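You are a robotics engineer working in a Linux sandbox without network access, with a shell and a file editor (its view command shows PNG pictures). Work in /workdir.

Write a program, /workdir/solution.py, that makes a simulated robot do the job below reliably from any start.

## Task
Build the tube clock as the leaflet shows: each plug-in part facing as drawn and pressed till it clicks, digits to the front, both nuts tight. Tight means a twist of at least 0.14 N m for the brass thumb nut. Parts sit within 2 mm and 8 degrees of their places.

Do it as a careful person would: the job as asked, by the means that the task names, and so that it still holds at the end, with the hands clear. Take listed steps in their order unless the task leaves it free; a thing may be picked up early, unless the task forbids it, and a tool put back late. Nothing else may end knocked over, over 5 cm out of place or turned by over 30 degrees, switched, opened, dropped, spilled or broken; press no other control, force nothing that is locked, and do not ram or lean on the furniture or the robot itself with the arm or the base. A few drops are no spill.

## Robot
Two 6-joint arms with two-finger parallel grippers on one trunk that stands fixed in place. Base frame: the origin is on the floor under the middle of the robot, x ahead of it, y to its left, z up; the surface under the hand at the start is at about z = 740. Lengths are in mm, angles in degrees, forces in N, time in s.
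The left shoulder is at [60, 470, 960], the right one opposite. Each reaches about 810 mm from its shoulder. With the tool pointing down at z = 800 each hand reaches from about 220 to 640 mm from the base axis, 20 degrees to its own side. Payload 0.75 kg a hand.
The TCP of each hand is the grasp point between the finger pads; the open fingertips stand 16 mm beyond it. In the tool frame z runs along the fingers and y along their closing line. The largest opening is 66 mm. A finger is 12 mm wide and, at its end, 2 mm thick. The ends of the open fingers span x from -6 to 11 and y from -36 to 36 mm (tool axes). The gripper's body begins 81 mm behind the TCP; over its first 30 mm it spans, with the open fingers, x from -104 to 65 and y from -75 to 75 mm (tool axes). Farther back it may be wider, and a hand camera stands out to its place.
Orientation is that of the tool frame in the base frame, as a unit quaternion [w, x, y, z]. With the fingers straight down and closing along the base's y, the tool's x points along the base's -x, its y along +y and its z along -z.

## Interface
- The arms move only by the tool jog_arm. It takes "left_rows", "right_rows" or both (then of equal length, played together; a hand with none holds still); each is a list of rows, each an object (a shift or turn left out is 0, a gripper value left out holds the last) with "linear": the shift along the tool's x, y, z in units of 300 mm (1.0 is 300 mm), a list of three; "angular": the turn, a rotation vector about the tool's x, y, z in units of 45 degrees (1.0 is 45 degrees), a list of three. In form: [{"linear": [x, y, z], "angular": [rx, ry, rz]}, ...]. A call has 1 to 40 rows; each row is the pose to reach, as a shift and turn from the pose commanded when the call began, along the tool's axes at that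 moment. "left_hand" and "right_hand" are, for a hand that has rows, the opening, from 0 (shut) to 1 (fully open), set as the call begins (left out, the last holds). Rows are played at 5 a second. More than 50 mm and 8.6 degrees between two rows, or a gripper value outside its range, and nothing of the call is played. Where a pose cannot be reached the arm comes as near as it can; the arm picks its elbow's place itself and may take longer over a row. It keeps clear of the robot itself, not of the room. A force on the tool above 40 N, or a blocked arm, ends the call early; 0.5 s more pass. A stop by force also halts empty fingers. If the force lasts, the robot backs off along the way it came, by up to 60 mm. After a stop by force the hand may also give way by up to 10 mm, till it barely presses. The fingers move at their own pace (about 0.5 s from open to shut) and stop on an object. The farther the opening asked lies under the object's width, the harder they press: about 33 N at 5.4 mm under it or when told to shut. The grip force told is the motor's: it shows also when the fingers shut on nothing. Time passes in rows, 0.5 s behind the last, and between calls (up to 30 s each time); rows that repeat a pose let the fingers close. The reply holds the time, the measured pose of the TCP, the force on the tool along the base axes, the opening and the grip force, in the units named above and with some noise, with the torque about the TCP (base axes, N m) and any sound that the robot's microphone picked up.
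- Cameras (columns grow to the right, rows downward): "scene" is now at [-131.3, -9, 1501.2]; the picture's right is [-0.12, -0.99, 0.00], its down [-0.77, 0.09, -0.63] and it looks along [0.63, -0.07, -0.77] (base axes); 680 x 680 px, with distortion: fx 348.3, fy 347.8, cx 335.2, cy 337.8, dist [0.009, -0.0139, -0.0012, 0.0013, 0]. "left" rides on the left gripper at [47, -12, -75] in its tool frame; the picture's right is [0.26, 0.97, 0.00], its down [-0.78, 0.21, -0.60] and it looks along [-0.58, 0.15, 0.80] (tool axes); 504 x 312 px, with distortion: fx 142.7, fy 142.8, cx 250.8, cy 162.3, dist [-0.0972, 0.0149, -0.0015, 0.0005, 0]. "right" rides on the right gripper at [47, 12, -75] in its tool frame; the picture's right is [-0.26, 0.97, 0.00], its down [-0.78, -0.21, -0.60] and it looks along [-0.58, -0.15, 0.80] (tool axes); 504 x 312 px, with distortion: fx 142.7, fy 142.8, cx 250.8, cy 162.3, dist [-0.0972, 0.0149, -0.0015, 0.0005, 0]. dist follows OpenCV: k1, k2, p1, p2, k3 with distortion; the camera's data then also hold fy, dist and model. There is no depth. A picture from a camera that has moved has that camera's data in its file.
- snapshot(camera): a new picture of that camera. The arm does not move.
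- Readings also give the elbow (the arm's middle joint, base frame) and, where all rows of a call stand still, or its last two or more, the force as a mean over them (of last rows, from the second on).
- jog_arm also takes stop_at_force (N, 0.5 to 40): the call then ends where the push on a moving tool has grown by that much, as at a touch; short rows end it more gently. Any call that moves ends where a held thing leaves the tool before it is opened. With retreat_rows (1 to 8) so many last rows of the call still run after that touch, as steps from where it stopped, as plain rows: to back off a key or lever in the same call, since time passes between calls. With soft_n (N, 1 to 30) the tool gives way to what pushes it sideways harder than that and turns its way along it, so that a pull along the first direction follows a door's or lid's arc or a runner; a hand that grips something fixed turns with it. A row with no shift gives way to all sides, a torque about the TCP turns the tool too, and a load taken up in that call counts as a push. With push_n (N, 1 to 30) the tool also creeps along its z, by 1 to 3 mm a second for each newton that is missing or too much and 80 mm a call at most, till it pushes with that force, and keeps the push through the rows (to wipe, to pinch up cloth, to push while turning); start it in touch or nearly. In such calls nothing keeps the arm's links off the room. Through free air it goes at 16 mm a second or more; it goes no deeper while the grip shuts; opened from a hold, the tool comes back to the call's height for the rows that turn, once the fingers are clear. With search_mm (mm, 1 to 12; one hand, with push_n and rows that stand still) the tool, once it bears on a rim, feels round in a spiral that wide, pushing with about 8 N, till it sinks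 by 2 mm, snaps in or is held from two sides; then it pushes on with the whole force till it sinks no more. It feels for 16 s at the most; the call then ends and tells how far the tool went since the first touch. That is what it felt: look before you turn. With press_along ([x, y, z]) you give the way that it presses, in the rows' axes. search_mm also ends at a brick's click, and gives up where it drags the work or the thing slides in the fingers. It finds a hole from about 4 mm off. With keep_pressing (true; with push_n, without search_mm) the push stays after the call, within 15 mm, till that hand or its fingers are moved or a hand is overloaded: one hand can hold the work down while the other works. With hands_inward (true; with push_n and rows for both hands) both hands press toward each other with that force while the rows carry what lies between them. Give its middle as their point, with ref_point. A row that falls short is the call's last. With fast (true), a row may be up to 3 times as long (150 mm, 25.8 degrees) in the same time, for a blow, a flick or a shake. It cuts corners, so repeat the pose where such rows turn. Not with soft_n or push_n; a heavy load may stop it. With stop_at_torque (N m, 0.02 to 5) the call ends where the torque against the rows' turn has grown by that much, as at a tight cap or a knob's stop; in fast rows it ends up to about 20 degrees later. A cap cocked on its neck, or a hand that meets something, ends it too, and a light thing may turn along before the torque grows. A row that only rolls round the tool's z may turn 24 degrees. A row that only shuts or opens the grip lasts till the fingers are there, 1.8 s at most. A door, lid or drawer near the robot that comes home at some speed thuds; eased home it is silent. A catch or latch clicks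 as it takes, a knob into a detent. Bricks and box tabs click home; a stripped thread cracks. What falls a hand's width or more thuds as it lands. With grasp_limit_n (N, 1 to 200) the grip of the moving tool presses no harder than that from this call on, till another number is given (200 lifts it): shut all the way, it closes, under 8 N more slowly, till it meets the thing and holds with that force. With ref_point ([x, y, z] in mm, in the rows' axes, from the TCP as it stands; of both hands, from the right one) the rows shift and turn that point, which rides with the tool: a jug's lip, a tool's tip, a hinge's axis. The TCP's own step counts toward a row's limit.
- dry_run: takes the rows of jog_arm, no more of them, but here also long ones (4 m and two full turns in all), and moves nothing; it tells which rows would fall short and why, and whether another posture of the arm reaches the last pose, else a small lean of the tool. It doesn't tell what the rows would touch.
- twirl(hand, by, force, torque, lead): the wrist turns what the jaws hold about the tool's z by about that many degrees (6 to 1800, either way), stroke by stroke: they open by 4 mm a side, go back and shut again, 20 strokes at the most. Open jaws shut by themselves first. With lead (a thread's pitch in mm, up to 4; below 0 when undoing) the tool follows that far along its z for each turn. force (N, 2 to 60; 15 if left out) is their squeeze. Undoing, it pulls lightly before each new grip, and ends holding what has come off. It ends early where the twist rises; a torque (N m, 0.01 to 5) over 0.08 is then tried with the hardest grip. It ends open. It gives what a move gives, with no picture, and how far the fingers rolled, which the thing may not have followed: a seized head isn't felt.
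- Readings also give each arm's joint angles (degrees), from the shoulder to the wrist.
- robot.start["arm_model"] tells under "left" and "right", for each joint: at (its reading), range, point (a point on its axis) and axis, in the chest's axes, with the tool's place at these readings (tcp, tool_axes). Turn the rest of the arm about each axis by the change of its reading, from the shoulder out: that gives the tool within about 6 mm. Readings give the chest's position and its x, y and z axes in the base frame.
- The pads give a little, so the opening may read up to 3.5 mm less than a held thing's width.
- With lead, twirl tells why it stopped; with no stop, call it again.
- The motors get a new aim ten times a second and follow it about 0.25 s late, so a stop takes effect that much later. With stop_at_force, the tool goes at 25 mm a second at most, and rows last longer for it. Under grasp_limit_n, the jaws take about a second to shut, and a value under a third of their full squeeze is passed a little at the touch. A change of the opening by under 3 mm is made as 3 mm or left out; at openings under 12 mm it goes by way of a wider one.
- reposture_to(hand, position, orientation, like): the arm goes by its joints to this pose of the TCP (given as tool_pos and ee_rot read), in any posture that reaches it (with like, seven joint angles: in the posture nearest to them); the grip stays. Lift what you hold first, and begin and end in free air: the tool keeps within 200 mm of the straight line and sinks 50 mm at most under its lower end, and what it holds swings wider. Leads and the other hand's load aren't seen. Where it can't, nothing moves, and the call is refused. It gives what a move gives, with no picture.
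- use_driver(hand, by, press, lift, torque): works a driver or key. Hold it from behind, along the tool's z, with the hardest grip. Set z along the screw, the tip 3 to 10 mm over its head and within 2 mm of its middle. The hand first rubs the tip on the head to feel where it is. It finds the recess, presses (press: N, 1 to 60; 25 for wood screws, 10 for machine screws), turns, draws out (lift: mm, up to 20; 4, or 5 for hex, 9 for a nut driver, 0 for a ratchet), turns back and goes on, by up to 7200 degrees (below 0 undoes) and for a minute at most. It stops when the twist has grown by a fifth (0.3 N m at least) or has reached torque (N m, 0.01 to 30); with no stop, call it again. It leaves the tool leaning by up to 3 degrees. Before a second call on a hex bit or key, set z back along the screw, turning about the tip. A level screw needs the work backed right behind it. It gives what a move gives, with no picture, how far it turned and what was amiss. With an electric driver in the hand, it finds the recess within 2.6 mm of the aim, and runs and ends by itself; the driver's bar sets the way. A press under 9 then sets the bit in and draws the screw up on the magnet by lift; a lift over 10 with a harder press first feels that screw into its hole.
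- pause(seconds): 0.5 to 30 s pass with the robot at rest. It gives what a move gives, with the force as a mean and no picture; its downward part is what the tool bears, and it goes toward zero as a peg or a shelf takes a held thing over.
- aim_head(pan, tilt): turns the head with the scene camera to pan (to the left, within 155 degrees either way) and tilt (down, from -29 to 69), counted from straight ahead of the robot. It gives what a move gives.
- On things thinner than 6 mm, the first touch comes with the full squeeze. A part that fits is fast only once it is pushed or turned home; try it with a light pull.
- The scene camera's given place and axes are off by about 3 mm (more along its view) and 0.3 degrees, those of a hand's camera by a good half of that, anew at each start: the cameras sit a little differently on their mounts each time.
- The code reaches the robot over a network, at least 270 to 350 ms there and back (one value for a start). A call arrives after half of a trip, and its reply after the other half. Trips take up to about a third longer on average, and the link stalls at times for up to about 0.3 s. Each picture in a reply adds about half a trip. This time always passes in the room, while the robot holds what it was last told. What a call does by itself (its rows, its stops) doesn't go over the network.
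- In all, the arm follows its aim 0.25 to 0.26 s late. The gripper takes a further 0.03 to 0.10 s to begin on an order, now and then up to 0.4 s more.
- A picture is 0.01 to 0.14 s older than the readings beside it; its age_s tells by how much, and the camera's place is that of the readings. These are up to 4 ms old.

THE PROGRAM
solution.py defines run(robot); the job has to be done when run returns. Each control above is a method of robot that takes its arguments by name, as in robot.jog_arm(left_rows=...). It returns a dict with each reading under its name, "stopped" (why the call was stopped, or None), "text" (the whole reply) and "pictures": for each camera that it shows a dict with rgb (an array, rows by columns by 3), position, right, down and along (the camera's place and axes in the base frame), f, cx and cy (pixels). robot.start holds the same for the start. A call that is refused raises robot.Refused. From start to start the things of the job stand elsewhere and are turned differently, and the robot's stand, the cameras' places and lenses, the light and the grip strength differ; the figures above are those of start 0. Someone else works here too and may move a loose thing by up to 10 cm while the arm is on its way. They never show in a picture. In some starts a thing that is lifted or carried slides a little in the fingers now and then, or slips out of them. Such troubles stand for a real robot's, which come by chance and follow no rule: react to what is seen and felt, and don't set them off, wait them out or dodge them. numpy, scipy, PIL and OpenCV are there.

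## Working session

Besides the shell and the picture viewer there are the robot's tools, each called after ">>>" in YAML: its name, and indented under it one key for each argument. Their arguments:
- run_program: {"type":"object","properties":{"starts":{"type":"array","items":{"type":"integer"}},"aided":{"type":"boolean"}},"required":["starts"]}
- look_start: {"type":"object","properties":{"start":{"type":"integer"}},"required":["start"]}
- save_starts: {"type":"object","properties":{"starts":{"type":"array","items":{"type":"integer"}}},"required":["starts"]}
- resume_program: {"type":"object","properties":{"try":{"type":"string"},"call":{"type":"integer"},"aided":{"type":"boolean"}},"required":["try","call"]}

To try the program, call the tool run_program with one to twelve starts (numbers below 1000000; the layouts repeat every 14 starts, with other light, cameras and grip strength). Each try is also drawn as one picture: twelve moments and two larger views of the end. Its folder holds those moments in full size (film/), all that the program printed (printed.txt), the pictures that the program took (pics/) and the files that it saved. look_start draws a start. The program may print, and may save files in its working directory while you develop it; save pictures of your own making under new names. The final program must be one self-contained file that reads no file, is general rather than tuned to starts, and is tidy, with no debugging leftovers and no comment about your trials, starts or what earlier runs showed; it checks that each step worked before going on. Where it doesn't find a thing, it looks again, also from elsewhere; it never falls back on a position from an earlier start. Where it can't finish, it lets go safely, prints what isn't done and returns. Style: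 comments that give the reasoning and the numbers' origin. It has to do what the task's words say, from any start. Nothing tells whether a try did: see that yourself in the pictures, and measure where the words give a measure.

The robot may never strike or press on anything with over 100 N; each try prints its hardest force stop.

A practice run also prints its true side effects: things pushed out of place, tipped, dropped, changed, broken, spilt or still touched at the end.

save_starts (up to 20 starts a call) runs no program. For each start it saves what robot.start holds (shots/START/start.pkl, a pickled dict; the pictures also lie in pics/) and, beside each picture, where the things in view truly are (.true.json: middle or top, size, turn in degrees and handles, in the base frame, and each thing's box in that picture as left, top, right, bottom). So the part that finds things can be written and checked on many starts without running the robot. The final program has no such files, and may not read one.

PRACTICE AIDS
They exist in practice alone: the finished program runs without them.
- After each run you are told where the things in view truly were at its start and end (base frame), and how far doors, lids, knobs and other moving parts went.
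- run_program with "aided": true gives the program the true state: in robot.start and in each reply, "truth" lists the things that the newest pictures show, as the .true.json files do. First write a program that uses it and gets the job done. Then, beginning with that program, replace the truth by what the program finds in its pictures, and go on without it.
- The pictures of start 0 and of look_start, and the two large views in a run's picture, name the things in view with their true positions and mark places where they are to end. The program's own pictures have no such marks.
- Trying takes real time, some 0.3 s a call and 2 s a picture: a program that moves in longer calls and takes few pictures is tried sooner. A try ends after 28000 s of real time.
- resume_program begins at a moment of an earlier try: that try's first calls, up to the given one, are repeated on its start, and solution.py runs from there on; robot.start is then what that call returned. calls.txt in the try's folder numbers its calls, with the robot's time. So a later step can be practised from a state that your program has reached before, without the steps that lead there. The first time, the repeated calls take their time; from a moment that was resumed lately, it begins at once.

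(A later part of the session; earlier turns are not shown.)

>>> run_program:
  starts: [28,32,34,35,36,37,38,39,40,41]
  aided: true

```text
start 28: the program ran to its end; ended at 2712 s after 1125 calls; force stops 1, the hardest at 40 N; side effects: none; picture: runs/055_start28/film.png
truly, at the start (base frame, mm): clock base middle [434.0, -39.0, 764.0], turned -152.0 degrees; gold cover plate middle [605.0, -13.0, 753.0], turned -89.0 degrees; black sleeve middle [588.0, -219.0, 749.0], turned 28.0 degrees; black sleeve middle [484.0, -231.0, 749.0], turned 68.0 degrees; controller chip middle [505.0, -190.0, 744.0], turned 167.0 degrees; red power module middle [443.0, -223.0, 748.0], turned -167.0 degrees; blue timer module middle [395.0, -189.0, 746.0], turned -110.0 degrees; round buzzer middle [355.0, -350.0, 746.0], turned 79.0 degrees; brass thumb nut middle [548.0, -293.0, 746.0], turned -114.0 degrees; brass thumb nut middle [641.0, -190.0, 746.0], turned -85.0 degrees; digit tube middle [571.0, 262.0, 778.0], turned -89.0 degrees; digit tube middle [565.0, 216.0, 778.0], turned -111.0 degrees; digit tube middle [559.0, 170.0, 778.0], turned -72.0 degrees; digit tube middle [622.0, 255.0, 778.0], turned -102.0 degrees; digit tube middle [616.0, 209.0, 778.0], turned -85.0 degrees; digit tube middle [610.0, 164.0, 778.0], turned -125.0 degrees
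truly, at the end (base frame, mm): clock base middle [296.0, -8.0, 764.0], turned -97.0 degrees; gold cover plate middle [296.0, -8.0, 778.0], turned -97.0 degrees; black sleeve middle [289.0, -104.0, 767.0], turned 119.0 degrees; brass thumb nut middle [289.0, -104.0, 786.0], turned -102.0 degrees; brass thumb nut middle [312.0, 88.0, 786.0], turned -74.0 degrees; digit tube middle [291.0, 68.0, 791.0], turned -97.0 degrees; digit tube middle [281.0, -19.0, 791.0], turned -97.0 degrees; digit tube middle [284.0, 7.0, 791.0], turned -97.0 degrees; digit tube middle [288.0, 42.0, 791.0], turned -97.0 degrees; digit tube middle [277.0, -54.0, 791.0], turned -96.0 degrees; digit tube middle [273.0, -79.0, 791.0], turned -96.0 degrees; key switch middle [483.0, -451.0, 748.0], turned -81.0 degrees; key switch middle [483.0, -503.0, 748.0], turned -97.0 degrees; key switch middle [483.0, -555.0, 748.0], turned -86.0 degrees; green solder spool middle [542.0, 390.0, 754.0], turned -75.0 degrees; key switch middle [545.0, -451.0, 748.0], turned -100.0 degrees
chip: in place
red module: in place
blue module: in place
buzzer: in place
sleeve: in place
sleeve: in place
Trouble: a finger has come down on something.
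Trouble: a finger has come down on something.
Trouble: a finger has come down on something.
Trouble: a finger has come down on something.
Trouble: a finger has come down on something.
Trouble: a finger has come down on something.
plate: in place
nut: in place
nut: in place
nut: tight at 0.2 N m
nut: tight at 0.2 N m
tube: in place
tube: in place
tube: in place
tube: in place
tube: in place
tube: in place
tube: 1 degrees from the front
tube: 1 degrees from the front
tube: 2 degrees from the front
tube: 1 degrees from the front
tube: 1 degrees from the front
tube: 0 degrees from the front
The clock is built.

start 32: the program ran to its end; ended at 2434 s after 1023 calls; force stops 0; side effects: none; picture: runs/055_start32/film.png
truly, at the start (base frame, mm): clock base middle [343.0, -11.0, 764.0], turned -47.0 degrees; gold cover plate middle [585.0, -96.0, 753.0], turned -102.0 degrees; black sleeve middle [486.0, 45.0, 749.0], turned 128.0 degrees; black sleeve middle [488.0, -126.0, 749.0], turned 14.0 degrees; controller chip middle [473.0, -290.0, 744.0], turned -166.0 degrees; red power module middle [631.0, -372.0, 748.0], turned 3.0 degrees; blue timer module middle [489.0, -165.0, 746.0], turned 68.0 degrees; round buzzer middle [335.0, -241.0, 746.0], turned -146.0 degrees; brass thumb nut middle [561.0, -244.0, 746.0], turned 4.0 degrees; brass thumb nut middle [758.0, -325.0, 746.0], turned 104.0 degrees; digit tube middle [362.0, 228.0, 778.0], turned -58.0 degrees; digit tube middle [381.0, 186.0, 778.0], turned -80.0 degrees; digit tube middle [400.0, 144.0, 778.0], turned -41.0 degrees; digit tube middle [410.0, 249.0, 778.0], turned -71.0 degrees; digit tube middle [428.0, 207.0, 778.0], turned -54.0 degrees; digit tube middle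 [447.0, 165.0, 778.0], turned -94.0 degrees
truly, at the end (base frame, mm): clock base middle [298.0, -9.0, 764.0], turned -101.0 degrees; gold cover plate middle [298.0, -9.0, 778.0], turned -101.0 degrees; black sleeve middle [284.0, -105.0, 767.0], turned 35.0 degrees; brass thumb nut middle [283.0, -105.0, 786.0], turned 1.0 degrees; brass thumb nut middle [320.0, 86.0, 786.0], turned 55.0 degrees; digit tube middle [275.0, -53.0, 791.0], turned -101.0 degrees; digit tube middle [270.0, -79.0, 791.0], turned -102.0 degrees; digit tube middle [282.0, -19.0, 791.0], turned -101.0 degrees; digit tube middle [286.0, 7.0, 791.0], turned -101.0 degrees; digit tube middle [293.0, 41.0, 791.0], turned -101.0 degrees; digit tube middle [298.0, 66.0, 791.0], turned -102.0 degrees; key switch middle [483.0, -451.0, 748.0], turned -81.0 degrees; key switch middle [483.0, -503.0, 748.0], turned -97.0 degrees; key switch middle [483.0, -555.0, 748.0], turned -86.0 degrees; green solder spool middle [542.0, 390.0, 754.0], turned -75.0 degrees; tube rack middle [404.0, 197.0, 748.0], turned -66.0 degrees
chip: in place
red module: in place
blue module: in place
buzzer: in place
sleeve: in place
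sleeve: in place
plate: in place
nut: in place
nut: in place
nut: tight at 0.2 N m
nut: tight at 0.2 N m
tube: in place
tube: in place
tube: in place
tube: in place
tube: in place
tube: in place
tube: 2 degrees from the front
tube: 2 degrees from the front
tube: 3 degrees from the front
tube: 1 degrees from the front
tube: 0 degrees from the front
tube: 1 degrees from the front
The clock is built.

start 34: the program ran to its end; ended at 2498 s after 1078 calls; force stops 0; side effects: none; picture: runs/055_start34/film.png
truly, at the start (base frame, mm): clock base middle [513.0, 69.0, 764.0], turned -96.0 degrees; gold cover plate middle [632.0, 96.0, 753.0], turned -96.0 degrees; black sleeve middle [415.0, -185.0, 749.0], turned 15.0 degrees; black sleeve middle [362.0, -196.0, 749.0], turned -161.0 degrees; controller chip middle [353.0, 21.0, 744.0], turned 77.0 degrees; red power module middle [514.0, -91.0, 748.0], turned 116.0 degrees; blue timer module middle [438.0, -74.0, 746.0], turned -103.0 degrees; round buzzer middle [390.0, -40.0, 746.0], turned 162.0 degrees; brass thumb nut middle [571.0, -205.0, 746.0], turned -110.0 degrees; brass thumb nut middle [655.0, -165.0, 746.0], turned -142.0 degrees; digit tube middle [461.0, 353.0, 778.0], turned -99.0 degrees; digit tube middle [448.0, 309.0, 778.0], turned -121.0 degrees; digit tube middle [435.0, 265.0, 778.0], turned -82.0 degrees; digit tube middle [511.0, 338.0, 778.0], turned -112.0 degrees; digit tube middle [498.0, 294.0, 778.0], turned -95.0 degrees; digit tube middle [485.0, 250.0, 778.0], turned -135.0 degrees
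truly, at the end (base frame, mm): clock base middle [297.0, -10.0, 764.0], turned -96.0 degrees; gold cover plate middle [297.0, -11.0, 778.0], turned -96.0 degrees; black sleeve middle [291.0, -108.0, 767.0], turned -136.0 degrees; brass thumb nut middle [291.0, -107.0, 786.0], turned -107.0 degrees; brass thumb nut middle [312.0, 86.0, 786.0], turned -129.0 degrees; digit tube middle [282.0, -22.0, 791.0], turned -96.0 degrees; digit tube middle [289.0, 39.0, 791.0], turned -97.0 degrees; digit tube middle [292.0, 65.0, 791.0], turned -97.0 degrees; digit tube middle [276.0, -82.0, 791.0], turned -96.0 degrees; digit tube middle [278.0, -57.0, 791.0], turned -96.0 degrees; digit tube middle [285.0, 4.0, 791.0], turned -97.0 degrees; key switch middle [483.0, -403.0, 748.0], turned -97.0 degrees; key switch middle [483.0, -455.0, 748.0], turned -86.0 degrees; key switch middle [483.0, -351.0, 748.0], turned -81.0 degrees; tube rack middle [472.0, 301.0, 748.0], turned -106.0 degrees; green solder spool middle [542.0, 490.0, 754.0], turned -75.0 degrees
truly, parts that move: brown shipping carton right bottom flap turns from 90 (shut) to 0 (open) degrees: -0 at the start, -0 to -0 on the way, -0 at the end
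chip: in place
red module: in place
blue module: in place
buzzer: in place
sleeve: in place
sleeve: in place
plate: in place
nut: in place
nut: in place
nut: tight at 0.2 N m
Trouble: the base is not where it was.
nut: tight at 0.2 N m
tube: in place
tube: in place
tube: in place
tube: in place
tube: in place
tube: in place
tube: 2 degrees from the front
tube: 2 degrees from the front
tube: 0 degrees from the front
tube: 1 degrees from the front
tube: 2 degrees from the front
tube: 2 degrees from the front
The clock is built.

start 35: the program ran to its end; ended at 2545 s after 1093 calls; force stops 0; side effects: none; picture: runs/055_start35/film.png
truly, at the start (base frame, mm): clock base middle [349.0, -84.0, 764.0], turned 102.0 degrees; gold cover plate middle [659.0, 88.0, 753.0], turned -99.0 degrees; black sleeve middle [519.0, -86.0, 749.0], turned -143.0 degrees; red power module middle [494.0, -353.0, 748.0], turned 171.0 degrees; blue timer module middle [519.0, -42.0, 746.0], turned -141.0 degrees; digit tube middle [494.0, 302.0, 778.0], turned -73.0 degrees; digit tube middle [502.0, 256.0, 778.0], turned -95.0 degrees; digit tube middle [509.0, 211.0, 778.0], turned -56.0 degrees; digit tube middle [545.0, 310.0, 778.0], turned -86.0 degrees; digit tube middle [553.0, 265.0, 778.0], turned -69.0 degrees; digit tube middle [560.0, 219.0, 778.0], turned -109.0 degrees; tube rack middle [527.0, 260.0, 748.0], turned -81.0 degrees; cover rest middle [659.0, 88.0, 746.0], turned -101.0 degrees
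truly, at the end (base frame, mm): clock base middle [302.0, -9.0, 764.0], turned -100.0 degrees; gold cover plate middle [302.0, -9.0, 778.0], turned -99.0 degrees; black sleeve middle [290.0, -106.0, 767.0], turned 69.0 degrees; brass thumb nut middle [322.0, 86.0, 786.0], turned -60.0 degrees; brass thumb nut middle [290.0, -106.0, 786.0], turned 92.0 degrees; digit tube middle [300.0, 66.0, 791.0], turned -100.0 degrees; digit tube middle [296.0, 40.0, 791.0], turned -100.0 degrees; digit tube middle [280.0, -54.0, 791.0], turned -97.0 degrees; digit tube middle [276.0, -80.0, 791.0], turned -100.0 degrees; digit tube middle [286.0, -20.0, 791.0], turned -100.0 degrees; digit tube middle [290.0, 6.0, 791.0], turned -100.0 degrees; key switch middle [533.0, -401.0, 748.0], turned -81.0 degrees; key switch middle [533.0, -453.0, 748.0], turned -97.0 degrees; key switch middle [533.0, -505.0, 748.0], turned -86.0 degrees; tube rack middle [527.0, 260.0, 748.0], turned -81.0 degrees; key switch middle [595.0, -401.0, 748.0], turned -100.0 degrees
truly, parts that move: brown shipping carton right bottom flap turns from 90 (shut) to 0 (open) degrees: -0 at the start, -0 to -0 on the way, -0 at the end
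chip: in place
red module: in place
blue module: in place
buzzer: in place
sleeve: in place
sleeve: in place
plate: in place
nut: in place
nut: in place
nut: tight at 0.2 N m
nut: tight at 0.2 N m
tube: in place
tube: in place
tube: in place
tube: in place
tube: in place
tube: in place
tube: 1 degrees from the front
tube: 0 degrees from the front
tube: 4 degrees from the front
tube: 2 degrees from the front
tube: 1 degrees from the front
tube: 2 degrees from the front
The clock is built.

start 36: the program ran to its end; ended at 2520 s after 1047 calls; force stops 0; side effects: none; picture: runs/055_start36/film.png
truly, at the start (base frame, mm): clock base middle [379.0, 67.0, 764.0], turned 136.0 degrees; gold cover plate middle [645.0, 97.0, 753.0], turned -86.0 degrees; black sleeve middle [570.0, 21.0, 749.0], turned -92.0 degrees; black sleeve middle [429.0, -204.0, 749.0], turned -80.0 degrees; controller chip middle [511.0, -177.0, 744.0], turned -98.0 degrees; red power module middle [649.0, -163.0, 748.0], turned -78.0 degrees; blue timer module middle [710.0, -240.0, 746.0], turned 136.0 degrees; round buzzer middle [485.0, -128.0, 746.0], turned -98.0 degrees; brass thumb nut middle [577.0, -116.0, 746.0], turned -53.0 degrees; brass thumb nut middle [594.0, -201.0, 746.0], turned -108.0 degrees; digit tube middle [427.0, 348.0, 778.0], turned -97.0 degrees; digit tube middle [415.0, 303.0, 778.0], turned -119.0 degrees; digit tube middle [403.0, 259.0, 778.0], turned -80.0 degrees; digit tube middle [477.0, 334.0, 778.0], turned -110.0 degrees; digit tube middle [466.0, 290.0, 778.0], turned -93.0 degrees; digit tube middle [454.0, 245.0, 778.0], turned -133.0 degrees
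truly, at the end (base frame, mm): clock base middle [303.0, -9.0, 764.0], turned -96.0 degrees; gold cover plate middle [303.0, -9.0, 778.0], turned -96.0 degrees; black sleeve middle [297.0, -106.0, 767.0], turned -56.0 degrees; brass thumb nut middle [316.0, 87.0, 786.0], turned -52.0 degrees; brass thumb nut middle [297.0, -106.0, 786.0], turned -108.0 degrees; digit tube middle [296.0, 66.0, 791.0], turned -97.0 degrees; digit tube middle [288.0, -20.0, 791.0], turned -97.0 degrees; digit tube middle [290.0, 6.0, 791.0], turned -96.0 degrees; digit tube middle [282.0, -81.0, 791.0], turned -97.0 degrees; digit tube middle [284.0, -55.0, 791.0], turned -96.0 degrees; digit tube middle [294.0, 40.0, 791.0], turned -97.0 degrees; key switch middle [483.0, -403.0, 748.0], turned -97.0 degrees; key switch middle [483.0, -455.0, 748.0], turned -86.0 degrees; tube rack middle [440.0, 297.0, 748.0], turned -105.0 degrees; key switch middle [483.0, -351.0, 748.0], turned -81.0 degrees; key switch middle [545.0, -403.0, 748.0], turned -84.0 degrees
chip: in place
red module: in place
blue module: in place
buzzer: in place
sleeve: in place
sleeve: in place
plate: in place
nut: in place
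nut: in place
nut: tight at 0.2 N m
nut: tight at 0.2 N m
tube: in place
tube: in place
tube: in place
tube: in place
tube: in place
tube: in place
tube: 2 degrees from the front
tube: 2 degrees from the front
tube: 1 degrees from the front
tube: 1 degrees from the front
tube: 1 degrees from the front
tube: 1 degrees from the front
The clock is built.

start 37: the program ran to its end; ended at 2912 s after 1304 calls; force stops 0; side effects: none; picture: runs/055_start37/film.png
truly, at the start (base frame, mm): clock base middle [319.0, -158.0, 764.0], turned -97.0 degrees; gold cover plate middle [591.0, 47.0, 753.0], turned -91.0 degrees; black sleeve middle [444.0, -260.0, 749.0], turned -166.0 degrees; black sleeve middle [409.0, -56.0, 749.0], turned -157.0 degrees; controller chip middle [451.0, 43.0, 744.0], turned 74.0 degrees; red power module middle [472.0, -114.0, 748.0], turned -15.0 degrees; blue timer module middle [653.0, -416.0, 746.0], turned 104.0 degrees; brass thumb nut middle [563.0, -255.0, 746.0], turned -18.0 degrees; brass thumb nut middle [659.0, -135.0, 746.0], turned -87.0 degrees; digit tube middle [400.0, 260.0, 778.0], turned -77.0 degrees; digit tube middle [404.0, 214.0, 778.0], turned -99.0 degrees; digit tube middle [408.0, 168.0, 778.0], turned -60.0 degrees; digit tube middle [451.0, 264.0, 778.0], turned -90.0 degrees; digit tube middle [456.0, 219.0, 778.0], turned -73.0 degrees; digit tube middle [460.0, 173.0, 778.0], turned -113.0 degrees; key switch middle [483.0, -451.0, 748.0], turned -81.0 degrees
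truly, at the end (base frame, mm): clock base middle [297.0, -14.0, 764.0], turned -95.0 degrees; gold cover plate middle [297.0, -15.0, 778.0], turned -95.0 degrees; black sleeve middle [292.0, -111.0, 767.0], turned -131.0 degrees; brass thumb nut middle [292.0, -111.0, 786.0], turned -16.0 degrees; brass thumb nut middle [310.0, 82.0, 786.0], turned -41.0 degrees; digit tube middle [290.0, 61.0, 791.0], turned -95.0 degrees; digit tube middle [287.0, 35.0, 791.0], turned -96.0 degrees; digit tube middle [284.0, 0.0, 791.0], turned -94.0 degrees; digit tube middle [282.0, -26.0, 791.0], turned -95.0 degrees; digit tube middle [278.0, -61.0, 791.0], turned -95.0 degrees; digit tube middle [276.0, -87.0, 791.0], turned -95.0 degrees; key switch middle [483.0, -451.0, 748.0], turned -81.0 degrees; key switch middle [483.0, -503.0, 748.0], turned -97.0 degrees; key switch middle [483.0, -555.0, 748.0], turned -86.0 degrees; green solder spool middle [542.0, 390.0, 754.0], turned -75.0 degrees; tube rack middle [431.0, 217.0, 748.0], turned -85.0 degrees
Trouble: the chip is out of reach.
Trouble: no chip lies there.
chip: in place
red module: in place
Trouble: the blue module does not go into its place.
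blue module: in place
Trouble: the buzzer does not go into its place.
buzzer: in place
sleeve: in place
sleeve: in place
plate: in place
nut: in place
nut: in place
nut: tight at 0.2 N m
nut: tight at 0.2 N m
tube: in place
tube: in place
tube: in place
tube: in place
tube: in place
tube: in place
tube: 1 degrees from the front
tube: 0 degrees from the front
tube: 1 degrees from the front
tube: 2 degrees from the front
tube: 2 degrees from the front
tube: 1 degrees from the front
The clock is built.

start 38: the program ran to its end; ended at 2693 s after 1117 calls; force stops 0; side effects: none; picture: runs/055_start38/film.png
truly, at the start (base frame, mm): clock base middle [515.0, 89.0, 764.0], turned -93.0 degrees; gold cover plate middle [633.0, 127.0, 753.0], turned -92.0 degrees; black sleeve middle [569.0, -47.0, 749.0], turned -155.0 degrees; black sleeve middle [535.0, -247.0, 749.0], turned 159.0 degrees; controller chip middle [435.0, -60.0, 744.0], turned 177.0 degrees; red power module middle [424.0, 182.0, 748.0], turned 124.0 degrees; blue timer module middle [471.0, -113.0, 746.0], turned 34.0 degrees; round buzzer middle [414.0, 70.0, 746.0], turned -42.0 degrees; brass thumb nut middle [575.0, -144.0, 746.0], turned 15.0 degrees; brass thumb nut middle [606.0, -206.0, 746.0], turned 125.0 degrees; digit tube middle [436.0, 350.0, 778.0], turned -84.0 degrees; digit tube middle [434.0, 304.0, 778.0], turned -106.0 degrees; digit tube middle [432.0, 258.0, 778.0], turned -67.0 degrees; digit tube middle [488.0, 348.0, 778.0], turned -97.0 degrees; digit tube middle [486.0, 302.0, 778.0], turned -80.0 degrees; digit tube middle [484.0, 256.0, 778.0], turned -120.0 degrees
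truly, at the end (base frame, mm): clock base middle [300.0, -10.0, 764.0], turned -102.0 degrees; gold cover plate middle [301.0, -10.0, 778.0], turned -102.0 degrees; black sleeve middle [284.0, -105.0, 767.0], turned 177.0 degrees; brass thumb nut middle [284.0, -106.0, 786.0], turned 11.0 degrees; brass thumb nut middle [325.0, 84.0, 786.0], turned 135.0 degrees; digit tube middle [303.0, 65.0, 791.0], turned -103.0 degrees; digit tube middle [284.0, -20.0, 791.0], turned -103.0 degrees; digit tube middle [290.0, 5.0, 791.0], turned -106.0 degrees; digit tube middle [271.0, -80.0, 791.0], turned -102.0 degrees; digit tube middle [277.0, -54.0, 791.0], turned -105.0 degrees; digit tube middle [297.0, 40.0, 791.0], turned -104.0 degrees; key switch middle [483.0, -455.0, 748.0], turned -86.0 degrees; key switch middle [483.0, -403.0, 748.0], turned -97.0 degrees; tube rack middle [459.0, 303.0, 748.0], turned -92.0 degrees; key switch middle [483.0, -351.0, 748.0], turned -81.0 degrees; green solder spool middle [542.0, 490.0, 754.0], turned -75.0 degrees
Trouble: the chip is not where it was.
chip: in place
red module: in place
blue module: in place
buzzer: in place
sleeve: in place
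sleeve: in place
plate: in place
nut: in place
nut: in place
nut: tight at 0.2 N m
nut: tight at 0.2 N m
tube: in place
tube: in place
tube: in place
tube: in place
tube: in place
tube: in place
tube: 1 degrees from the front
tube: 1 degrees from the front
tube: 1 degrees from the front
tube: 2 degrees from the front
tube: 2 degrees from the front
tube: 1 degrees from the front
The clock is built.

start 39: the program ran to its end; ended at 1189 s after 442 calls; force stops 6, the hardest at 49 N; side effects: none; picture: runs/055_start39/film.png
truly, at the start (base frame, mm): clock base middle [500.0, -108.0, 764.0], turned -74.0 degrees; gold cover plate middle [617.0, 42.0, 753.0], turned -87.0 degrees; black sleeve middle [525.0, -278.0, 749.0], turned -25.0 degrees; controller chip middle [291.0, -165.0, 744.0], turned 46.0 degrees; red power module middle [478.0, 152.0, 748.0], turned -113.0 degrees; blue timer module middle [468.0, -265.0, 746.0], turned -163.0 degrees; brass thumb nut middle [640.0, -101.0, 746.0], turned -55.0 degrees; brass thumb nut middle [680.0, -206.0, 746.0], turned 118.0 degrees; digit tube middle [436.0, 304.0, 778.0], turned -73.0 degrees; digit tube middle [443.0, 259.0, 778.0], turned -95.0 degrees; digit tube middle [451.0, 213.0, 778.0], turned -56.0 degrees; digit tube middle [488.0, 312.0, 778.0], turned -86.0 degrees; digit tube middle [495.0, 267.0, 778.0], turned -69.0 degrees; digit tube middle [502.0, 221.0, 778.0], turned -109.0 degrees; tube rack middle [469.0, 263.0, 748.0], turned -81.0 degrees; key switch middle [483.0, -351.0, 748.0], turned -81.0 degrees
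truly, at the end (base frame, mm): clock base middle [306.0, -1.0, 764.0], turned -91.0 degrees; gold cover plate middle [617.0, 42.0, 753.0], turned -87.0 degrees; black sleeve middle [643.0, -150.0, 749.0], turned -6.0 degrees; black sleeve middle [525.0, -278.0, 749.0], turned -25.0 degrees; controller chip middle [323.0, 54.0, 762.0], turned -91.0 degrees; red power module middle [323.0, 1.0, 766.0], turned -91.0 degrees; blue timer module middle [322.0, -41.0, 764.0], turned -91.0 degrees; brass thumb nut middle [640.0, -101.0, 746.0], turned -55.0 degrees; brass thumb nut middle [680.0, -206.0, 746.0], turned 118.0 degrees; digit tube middle [436.0, 304.0, 778.0], turned -73.0 degrees; digit tube middle [443.0, 259.0, 778.0], turned -95.0 degrees; digit tube middle [451.0, 213.0, 778.0], turned -56.0 degrees; digit tube middle [488.0, 312.0, 778.0], turned -86.0 degrees; digit tube middle [495.0, 267.0, 778.0], turned -69.0 degrees; digit tube middle [502.0, 221.0, 778.0], turned -109.0 degrees; key switch middle [483.0, -455.0, 748.0], turned -86.0 degrees
chip: in place
red module: in place
blue module: in place
Trouble: the buzzer is not where it was.
Trouble: the fallen buzzer is not where it was.
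Trouble: the right hand has met something.
Trouble: the right hand has met something.
Trouble: the fallen buzzer is not where it was.
Trouble: the right hand has met something.
Trouble: the right hand has met something.
Trouble: the right hand has met something.
Trouble: a finger has come down on something beside the fallen buzzer.
Trouble: the fallen buzzer is not where it was.
Trouble: the fallen buzzer is not where it was.
Trouble: the right hand has met something.
Not done: 1 x buzzer, 2 x sleeve, 1 x plate, 2 x nut, 6 x tube.

start 40: the program ran to its end; ended at 2768 s after 1169 calls; force stops 0; side effects: none; picture: runs/055_start40/film.png
truly, at the start (base frame, mm): clock base middle [495.0, -213.0, 764.0], turned 0.0 degrees; gold cover plate middle [553.0, -34.0, 753.0], turned -68.0 degrees; black sleeve middle [498.0, -319.0, 749.0], turned 147.0 degrees; black sleeve middle [753.0, -316.0, 749.0], turned -13.0 degrees; controller chip middle [320.0, -29.0, 744.0], turned 56.0 degrees; red power module middle [551.0, -288.0, 748.0], turned 177.0 degrees; blue timer module middle [340.0, -85.0, 746.0], turned 169.0 degrees; round buzzer middle [364.0, 16.0, 746.0], turned -117.0 degrees; brass thumb nut middle [646.0, -211.0, 746.0], turned -124.0 degrees; brass thumb nut middle [606.0, -329.0, 746.0], turned 39.0 degrees; digit tube middle [450.0, 196.0, 778.0], turned -44.0 degrees; digit tube middle [479.0, 160.0, 778.0], turned -66.0 degrees; digit tube middle [507.0, 124.0, 778.0], turned -27.0 degrees; digit tube middle [491.0, 228.0, 778.0], turned -57.0 degrees; digit tube middle [520.0, 192.0, 778.0], turned -40.0 degrees; digit tube middle [548.0, 156.0, 778.0], turned -80.0 degrees
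truly, at the end (base frame, mm): clock base middle [300.0, -3.0, 764.0], turned -99.0 degrees; gold cover plate middle [300.0, -3.0, 778.0], turned -99.0 degrees; black sleeve middle [289.0, -100.0, 767.0], turned -176.0 degrees; brass thumb nut middle [320.0, 92.0, 786.0], turned -82.0 degrees; brass thumb nut middle [289.0, -100.0, 786.0], turned 28.0 degrees; digit tube middle [279.0, -49.0, 791.0], turned -100.0 degrees; digit tube middle [275.0, -74.0, 791.0], turned -100.0 degrees; digit tube middle [289.0, 12.0, 791.0], turned -99.0 degrees; digit tube middle [284.0, -14.0, 791.0], turned -99.0 degrees; digit tube middle [294.0, 46.0, 791.0], turned -100.0 degrees; digit tube middle [298.0, 72.0, 791.0], turned -99.0 degrees; key switch middle [483.0, -451.0, 748.0], turned -81.0 degrees; key switch middle [483.0, -503.0, 748.0], turned -97.0 degrees; key switch middle [483.0, -555.0, 748.0], turned -86.0 degrees; green solder spool middle [542.0, 390.0, 754.0], turned -75.0 degrees; key switch middle [545.0, -451.0, 748.0], turned -100.0 degrees
truly, parts that move: brown shipping carton right bottom flap turns from 90 (shut) to 0 (open) degrees: -0 at the start, -0 to -0 on the way, -0 at the end; brown shipping carton back bottom flap turns from 90 (shut) to 0 (open) degrees: 0 at the start, 0 to 0 on the way, 0 at the end
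chip: in place
red module: in place
blue module: in place
buzzer: in place
sleeve: in place
sleeve: in place
plate: in place
Trouble: the nut is not where it was.
nut: in place
Trouble: the nut does not go into its place.
nut: in place
nut: tight at 0.2 N m
nut: tight at 0.2 N m
tube: in place
tube: in place
tube: in place
tube: in place
tube: in place
tube: in place
tube: 1 degrees from the front
tube: 1 degrees from the front
tube: 3 degrees from the front
tube: 1 degrees from the front
tube: 1 degrees from the front
tube: 1 degrees from the front
The clock is built.

start 41: the program ran to its end; ended at 988 s after 309 calls; force stops 0; side effects: none; picture: runs/055_start41/film.png
truly, at the start (base frame, mm): clock base middle [321.0, 82.0, 764.0], turned 69.0 degrees; gold cover plate middle [585.0, 39.0, 753.0], turned -69.0 degrees; black sleeve middle [308.0, -77.0, 749.0], turned -14.0 degrees; black sleeve middle [460.0, -87.0, 749.0], turned 94.0 degrees; controller chip middle [612.0, -195.0, 744.0], turned 129.0 degrees; red power module middle [718.0, -222.0, 748.0], turned -106.0 degrees; blue timer module middle [547.0, -266.0, 746.0], turned -115.0 degrees; round buzzer middle [431.0, 99.0, 746.0], turned -1.0 degrees; brass thumb nut middle [578.0, -108.0, 746.0], turned 135.0 degrees; brass thumb nut middle [619.0, -287.0, 746.0], turned -160.0 degrees; digit tube middle [615.0, 320.0, 778.0], turned -106.0 degrees; digit tube middle [597.0, 278.0, 778.0], turned -128.0 degrees; digit tube middle [578.0, 236.0, 778.0], turned -89.0 degrees; digit tube middle [663.0, 299.0, 778.0], turned -119.0 degrees; digit tube middle [644.0, 257.0, 778.0], turned -102.0 degrees; digit tube middle [626.0, 215.0, 778.0], turned -142.0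 degrees
truly, at the end (base frame, mm): clock base middle [297.0, -20.0, 764.0], turned -89.0 degrees; gold cover plate middle [585.0, 39.0, 753.0], turned -69.0 degrees; black sleeve middle [449.0, 145.0, 749.0], turned 20.0 degrees; black sleeve middle [460.0, -87.0, 749.0], turned 94.0 degrees; controller chip middle [314.0, 35.0, 762.0], turned -89.0 degrees; red power module middle [718.0, -222.0, 748.0], turned -106.0 degrees; blue timer module middle [547.0, -266.0, 746.0], turned -115.0 degrees; round buzzer middle [431.0, 99.0, 746.0], turned -1.0 degrees; brass thumb nut middle [578.0, -108.0, 746.0], turned 135.0 degrees; brass thumb nut middle [619.0, -287.0, 746.0], turned -160.0 degrees; digit tube middle [615.0, 320.0, 778.0], turned -106.0 degrees; digit tube middle [597.0, 278.0, 778.0], turned -128.0 degrees; digit tube middle [578.0, 236.0, 778.0], turned -89.0 degrees; digit tube middle [663.0, 299.0, 778.0], turned -119.0 degrees; digit tube middle [644.0, 257.0, 778.0], turned -102.0 degrees; digit tube middle [626.0, 215.0, 778.0], turned -142.0 degrees
Trouble: the base is no longer in the hand.
chip: in place
Trouble: the red module is out of reach.
Trouble: the red module is out of reach.
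Trouble: the red module is out of reach.
Trouble: the red module is out of reach.
Trouble: the red module is out of reach.
Trouble: the red module is out of reach.
Trouble: the red module is out of reach.
Trouble: the red module is out of reach.
Trouble: the red module is out of reach.
Trouble: no red module lies there.
Trouble: no red module lies there.
Trouble: no red module lies there.
Not done: 1 x red module, 1 x blue module, 1 x buzzer, 2 x sleeve, 1 x plate, 2 x nut, 6 x tube.
```

```bash
cd /workdir; ls; ls runs | tail -20; wc -l src/*.py
```

```text
dev
pics
runs
shots
solution.py
src
src_old_039
src_old_047
src_old_050
start0
v
048_start23
049_start23
050_start23
051_start15
051_start16
051_start17
051_start19
052_start19
053_start19
054_start19
055_start28
055_start32
055_start34
055_start35
055_start36
055_start37
055_start38
055_start39
055_start40
055_start41
    87 src/10_geom.py
   369 src/20_vision.py
   134 src/30_things.py
   235 src/40_look.py
   276 src/50_arm.py
    80 src/55_room.py
    52 src/60_calib.py
   220 src/70_bench.py
   121 src/75_plan.py
   345 src/80_looking.py
   279 src/82_handling.py
   311 src/85_steps.py
    25 src/90_run.py
  2534 total
```

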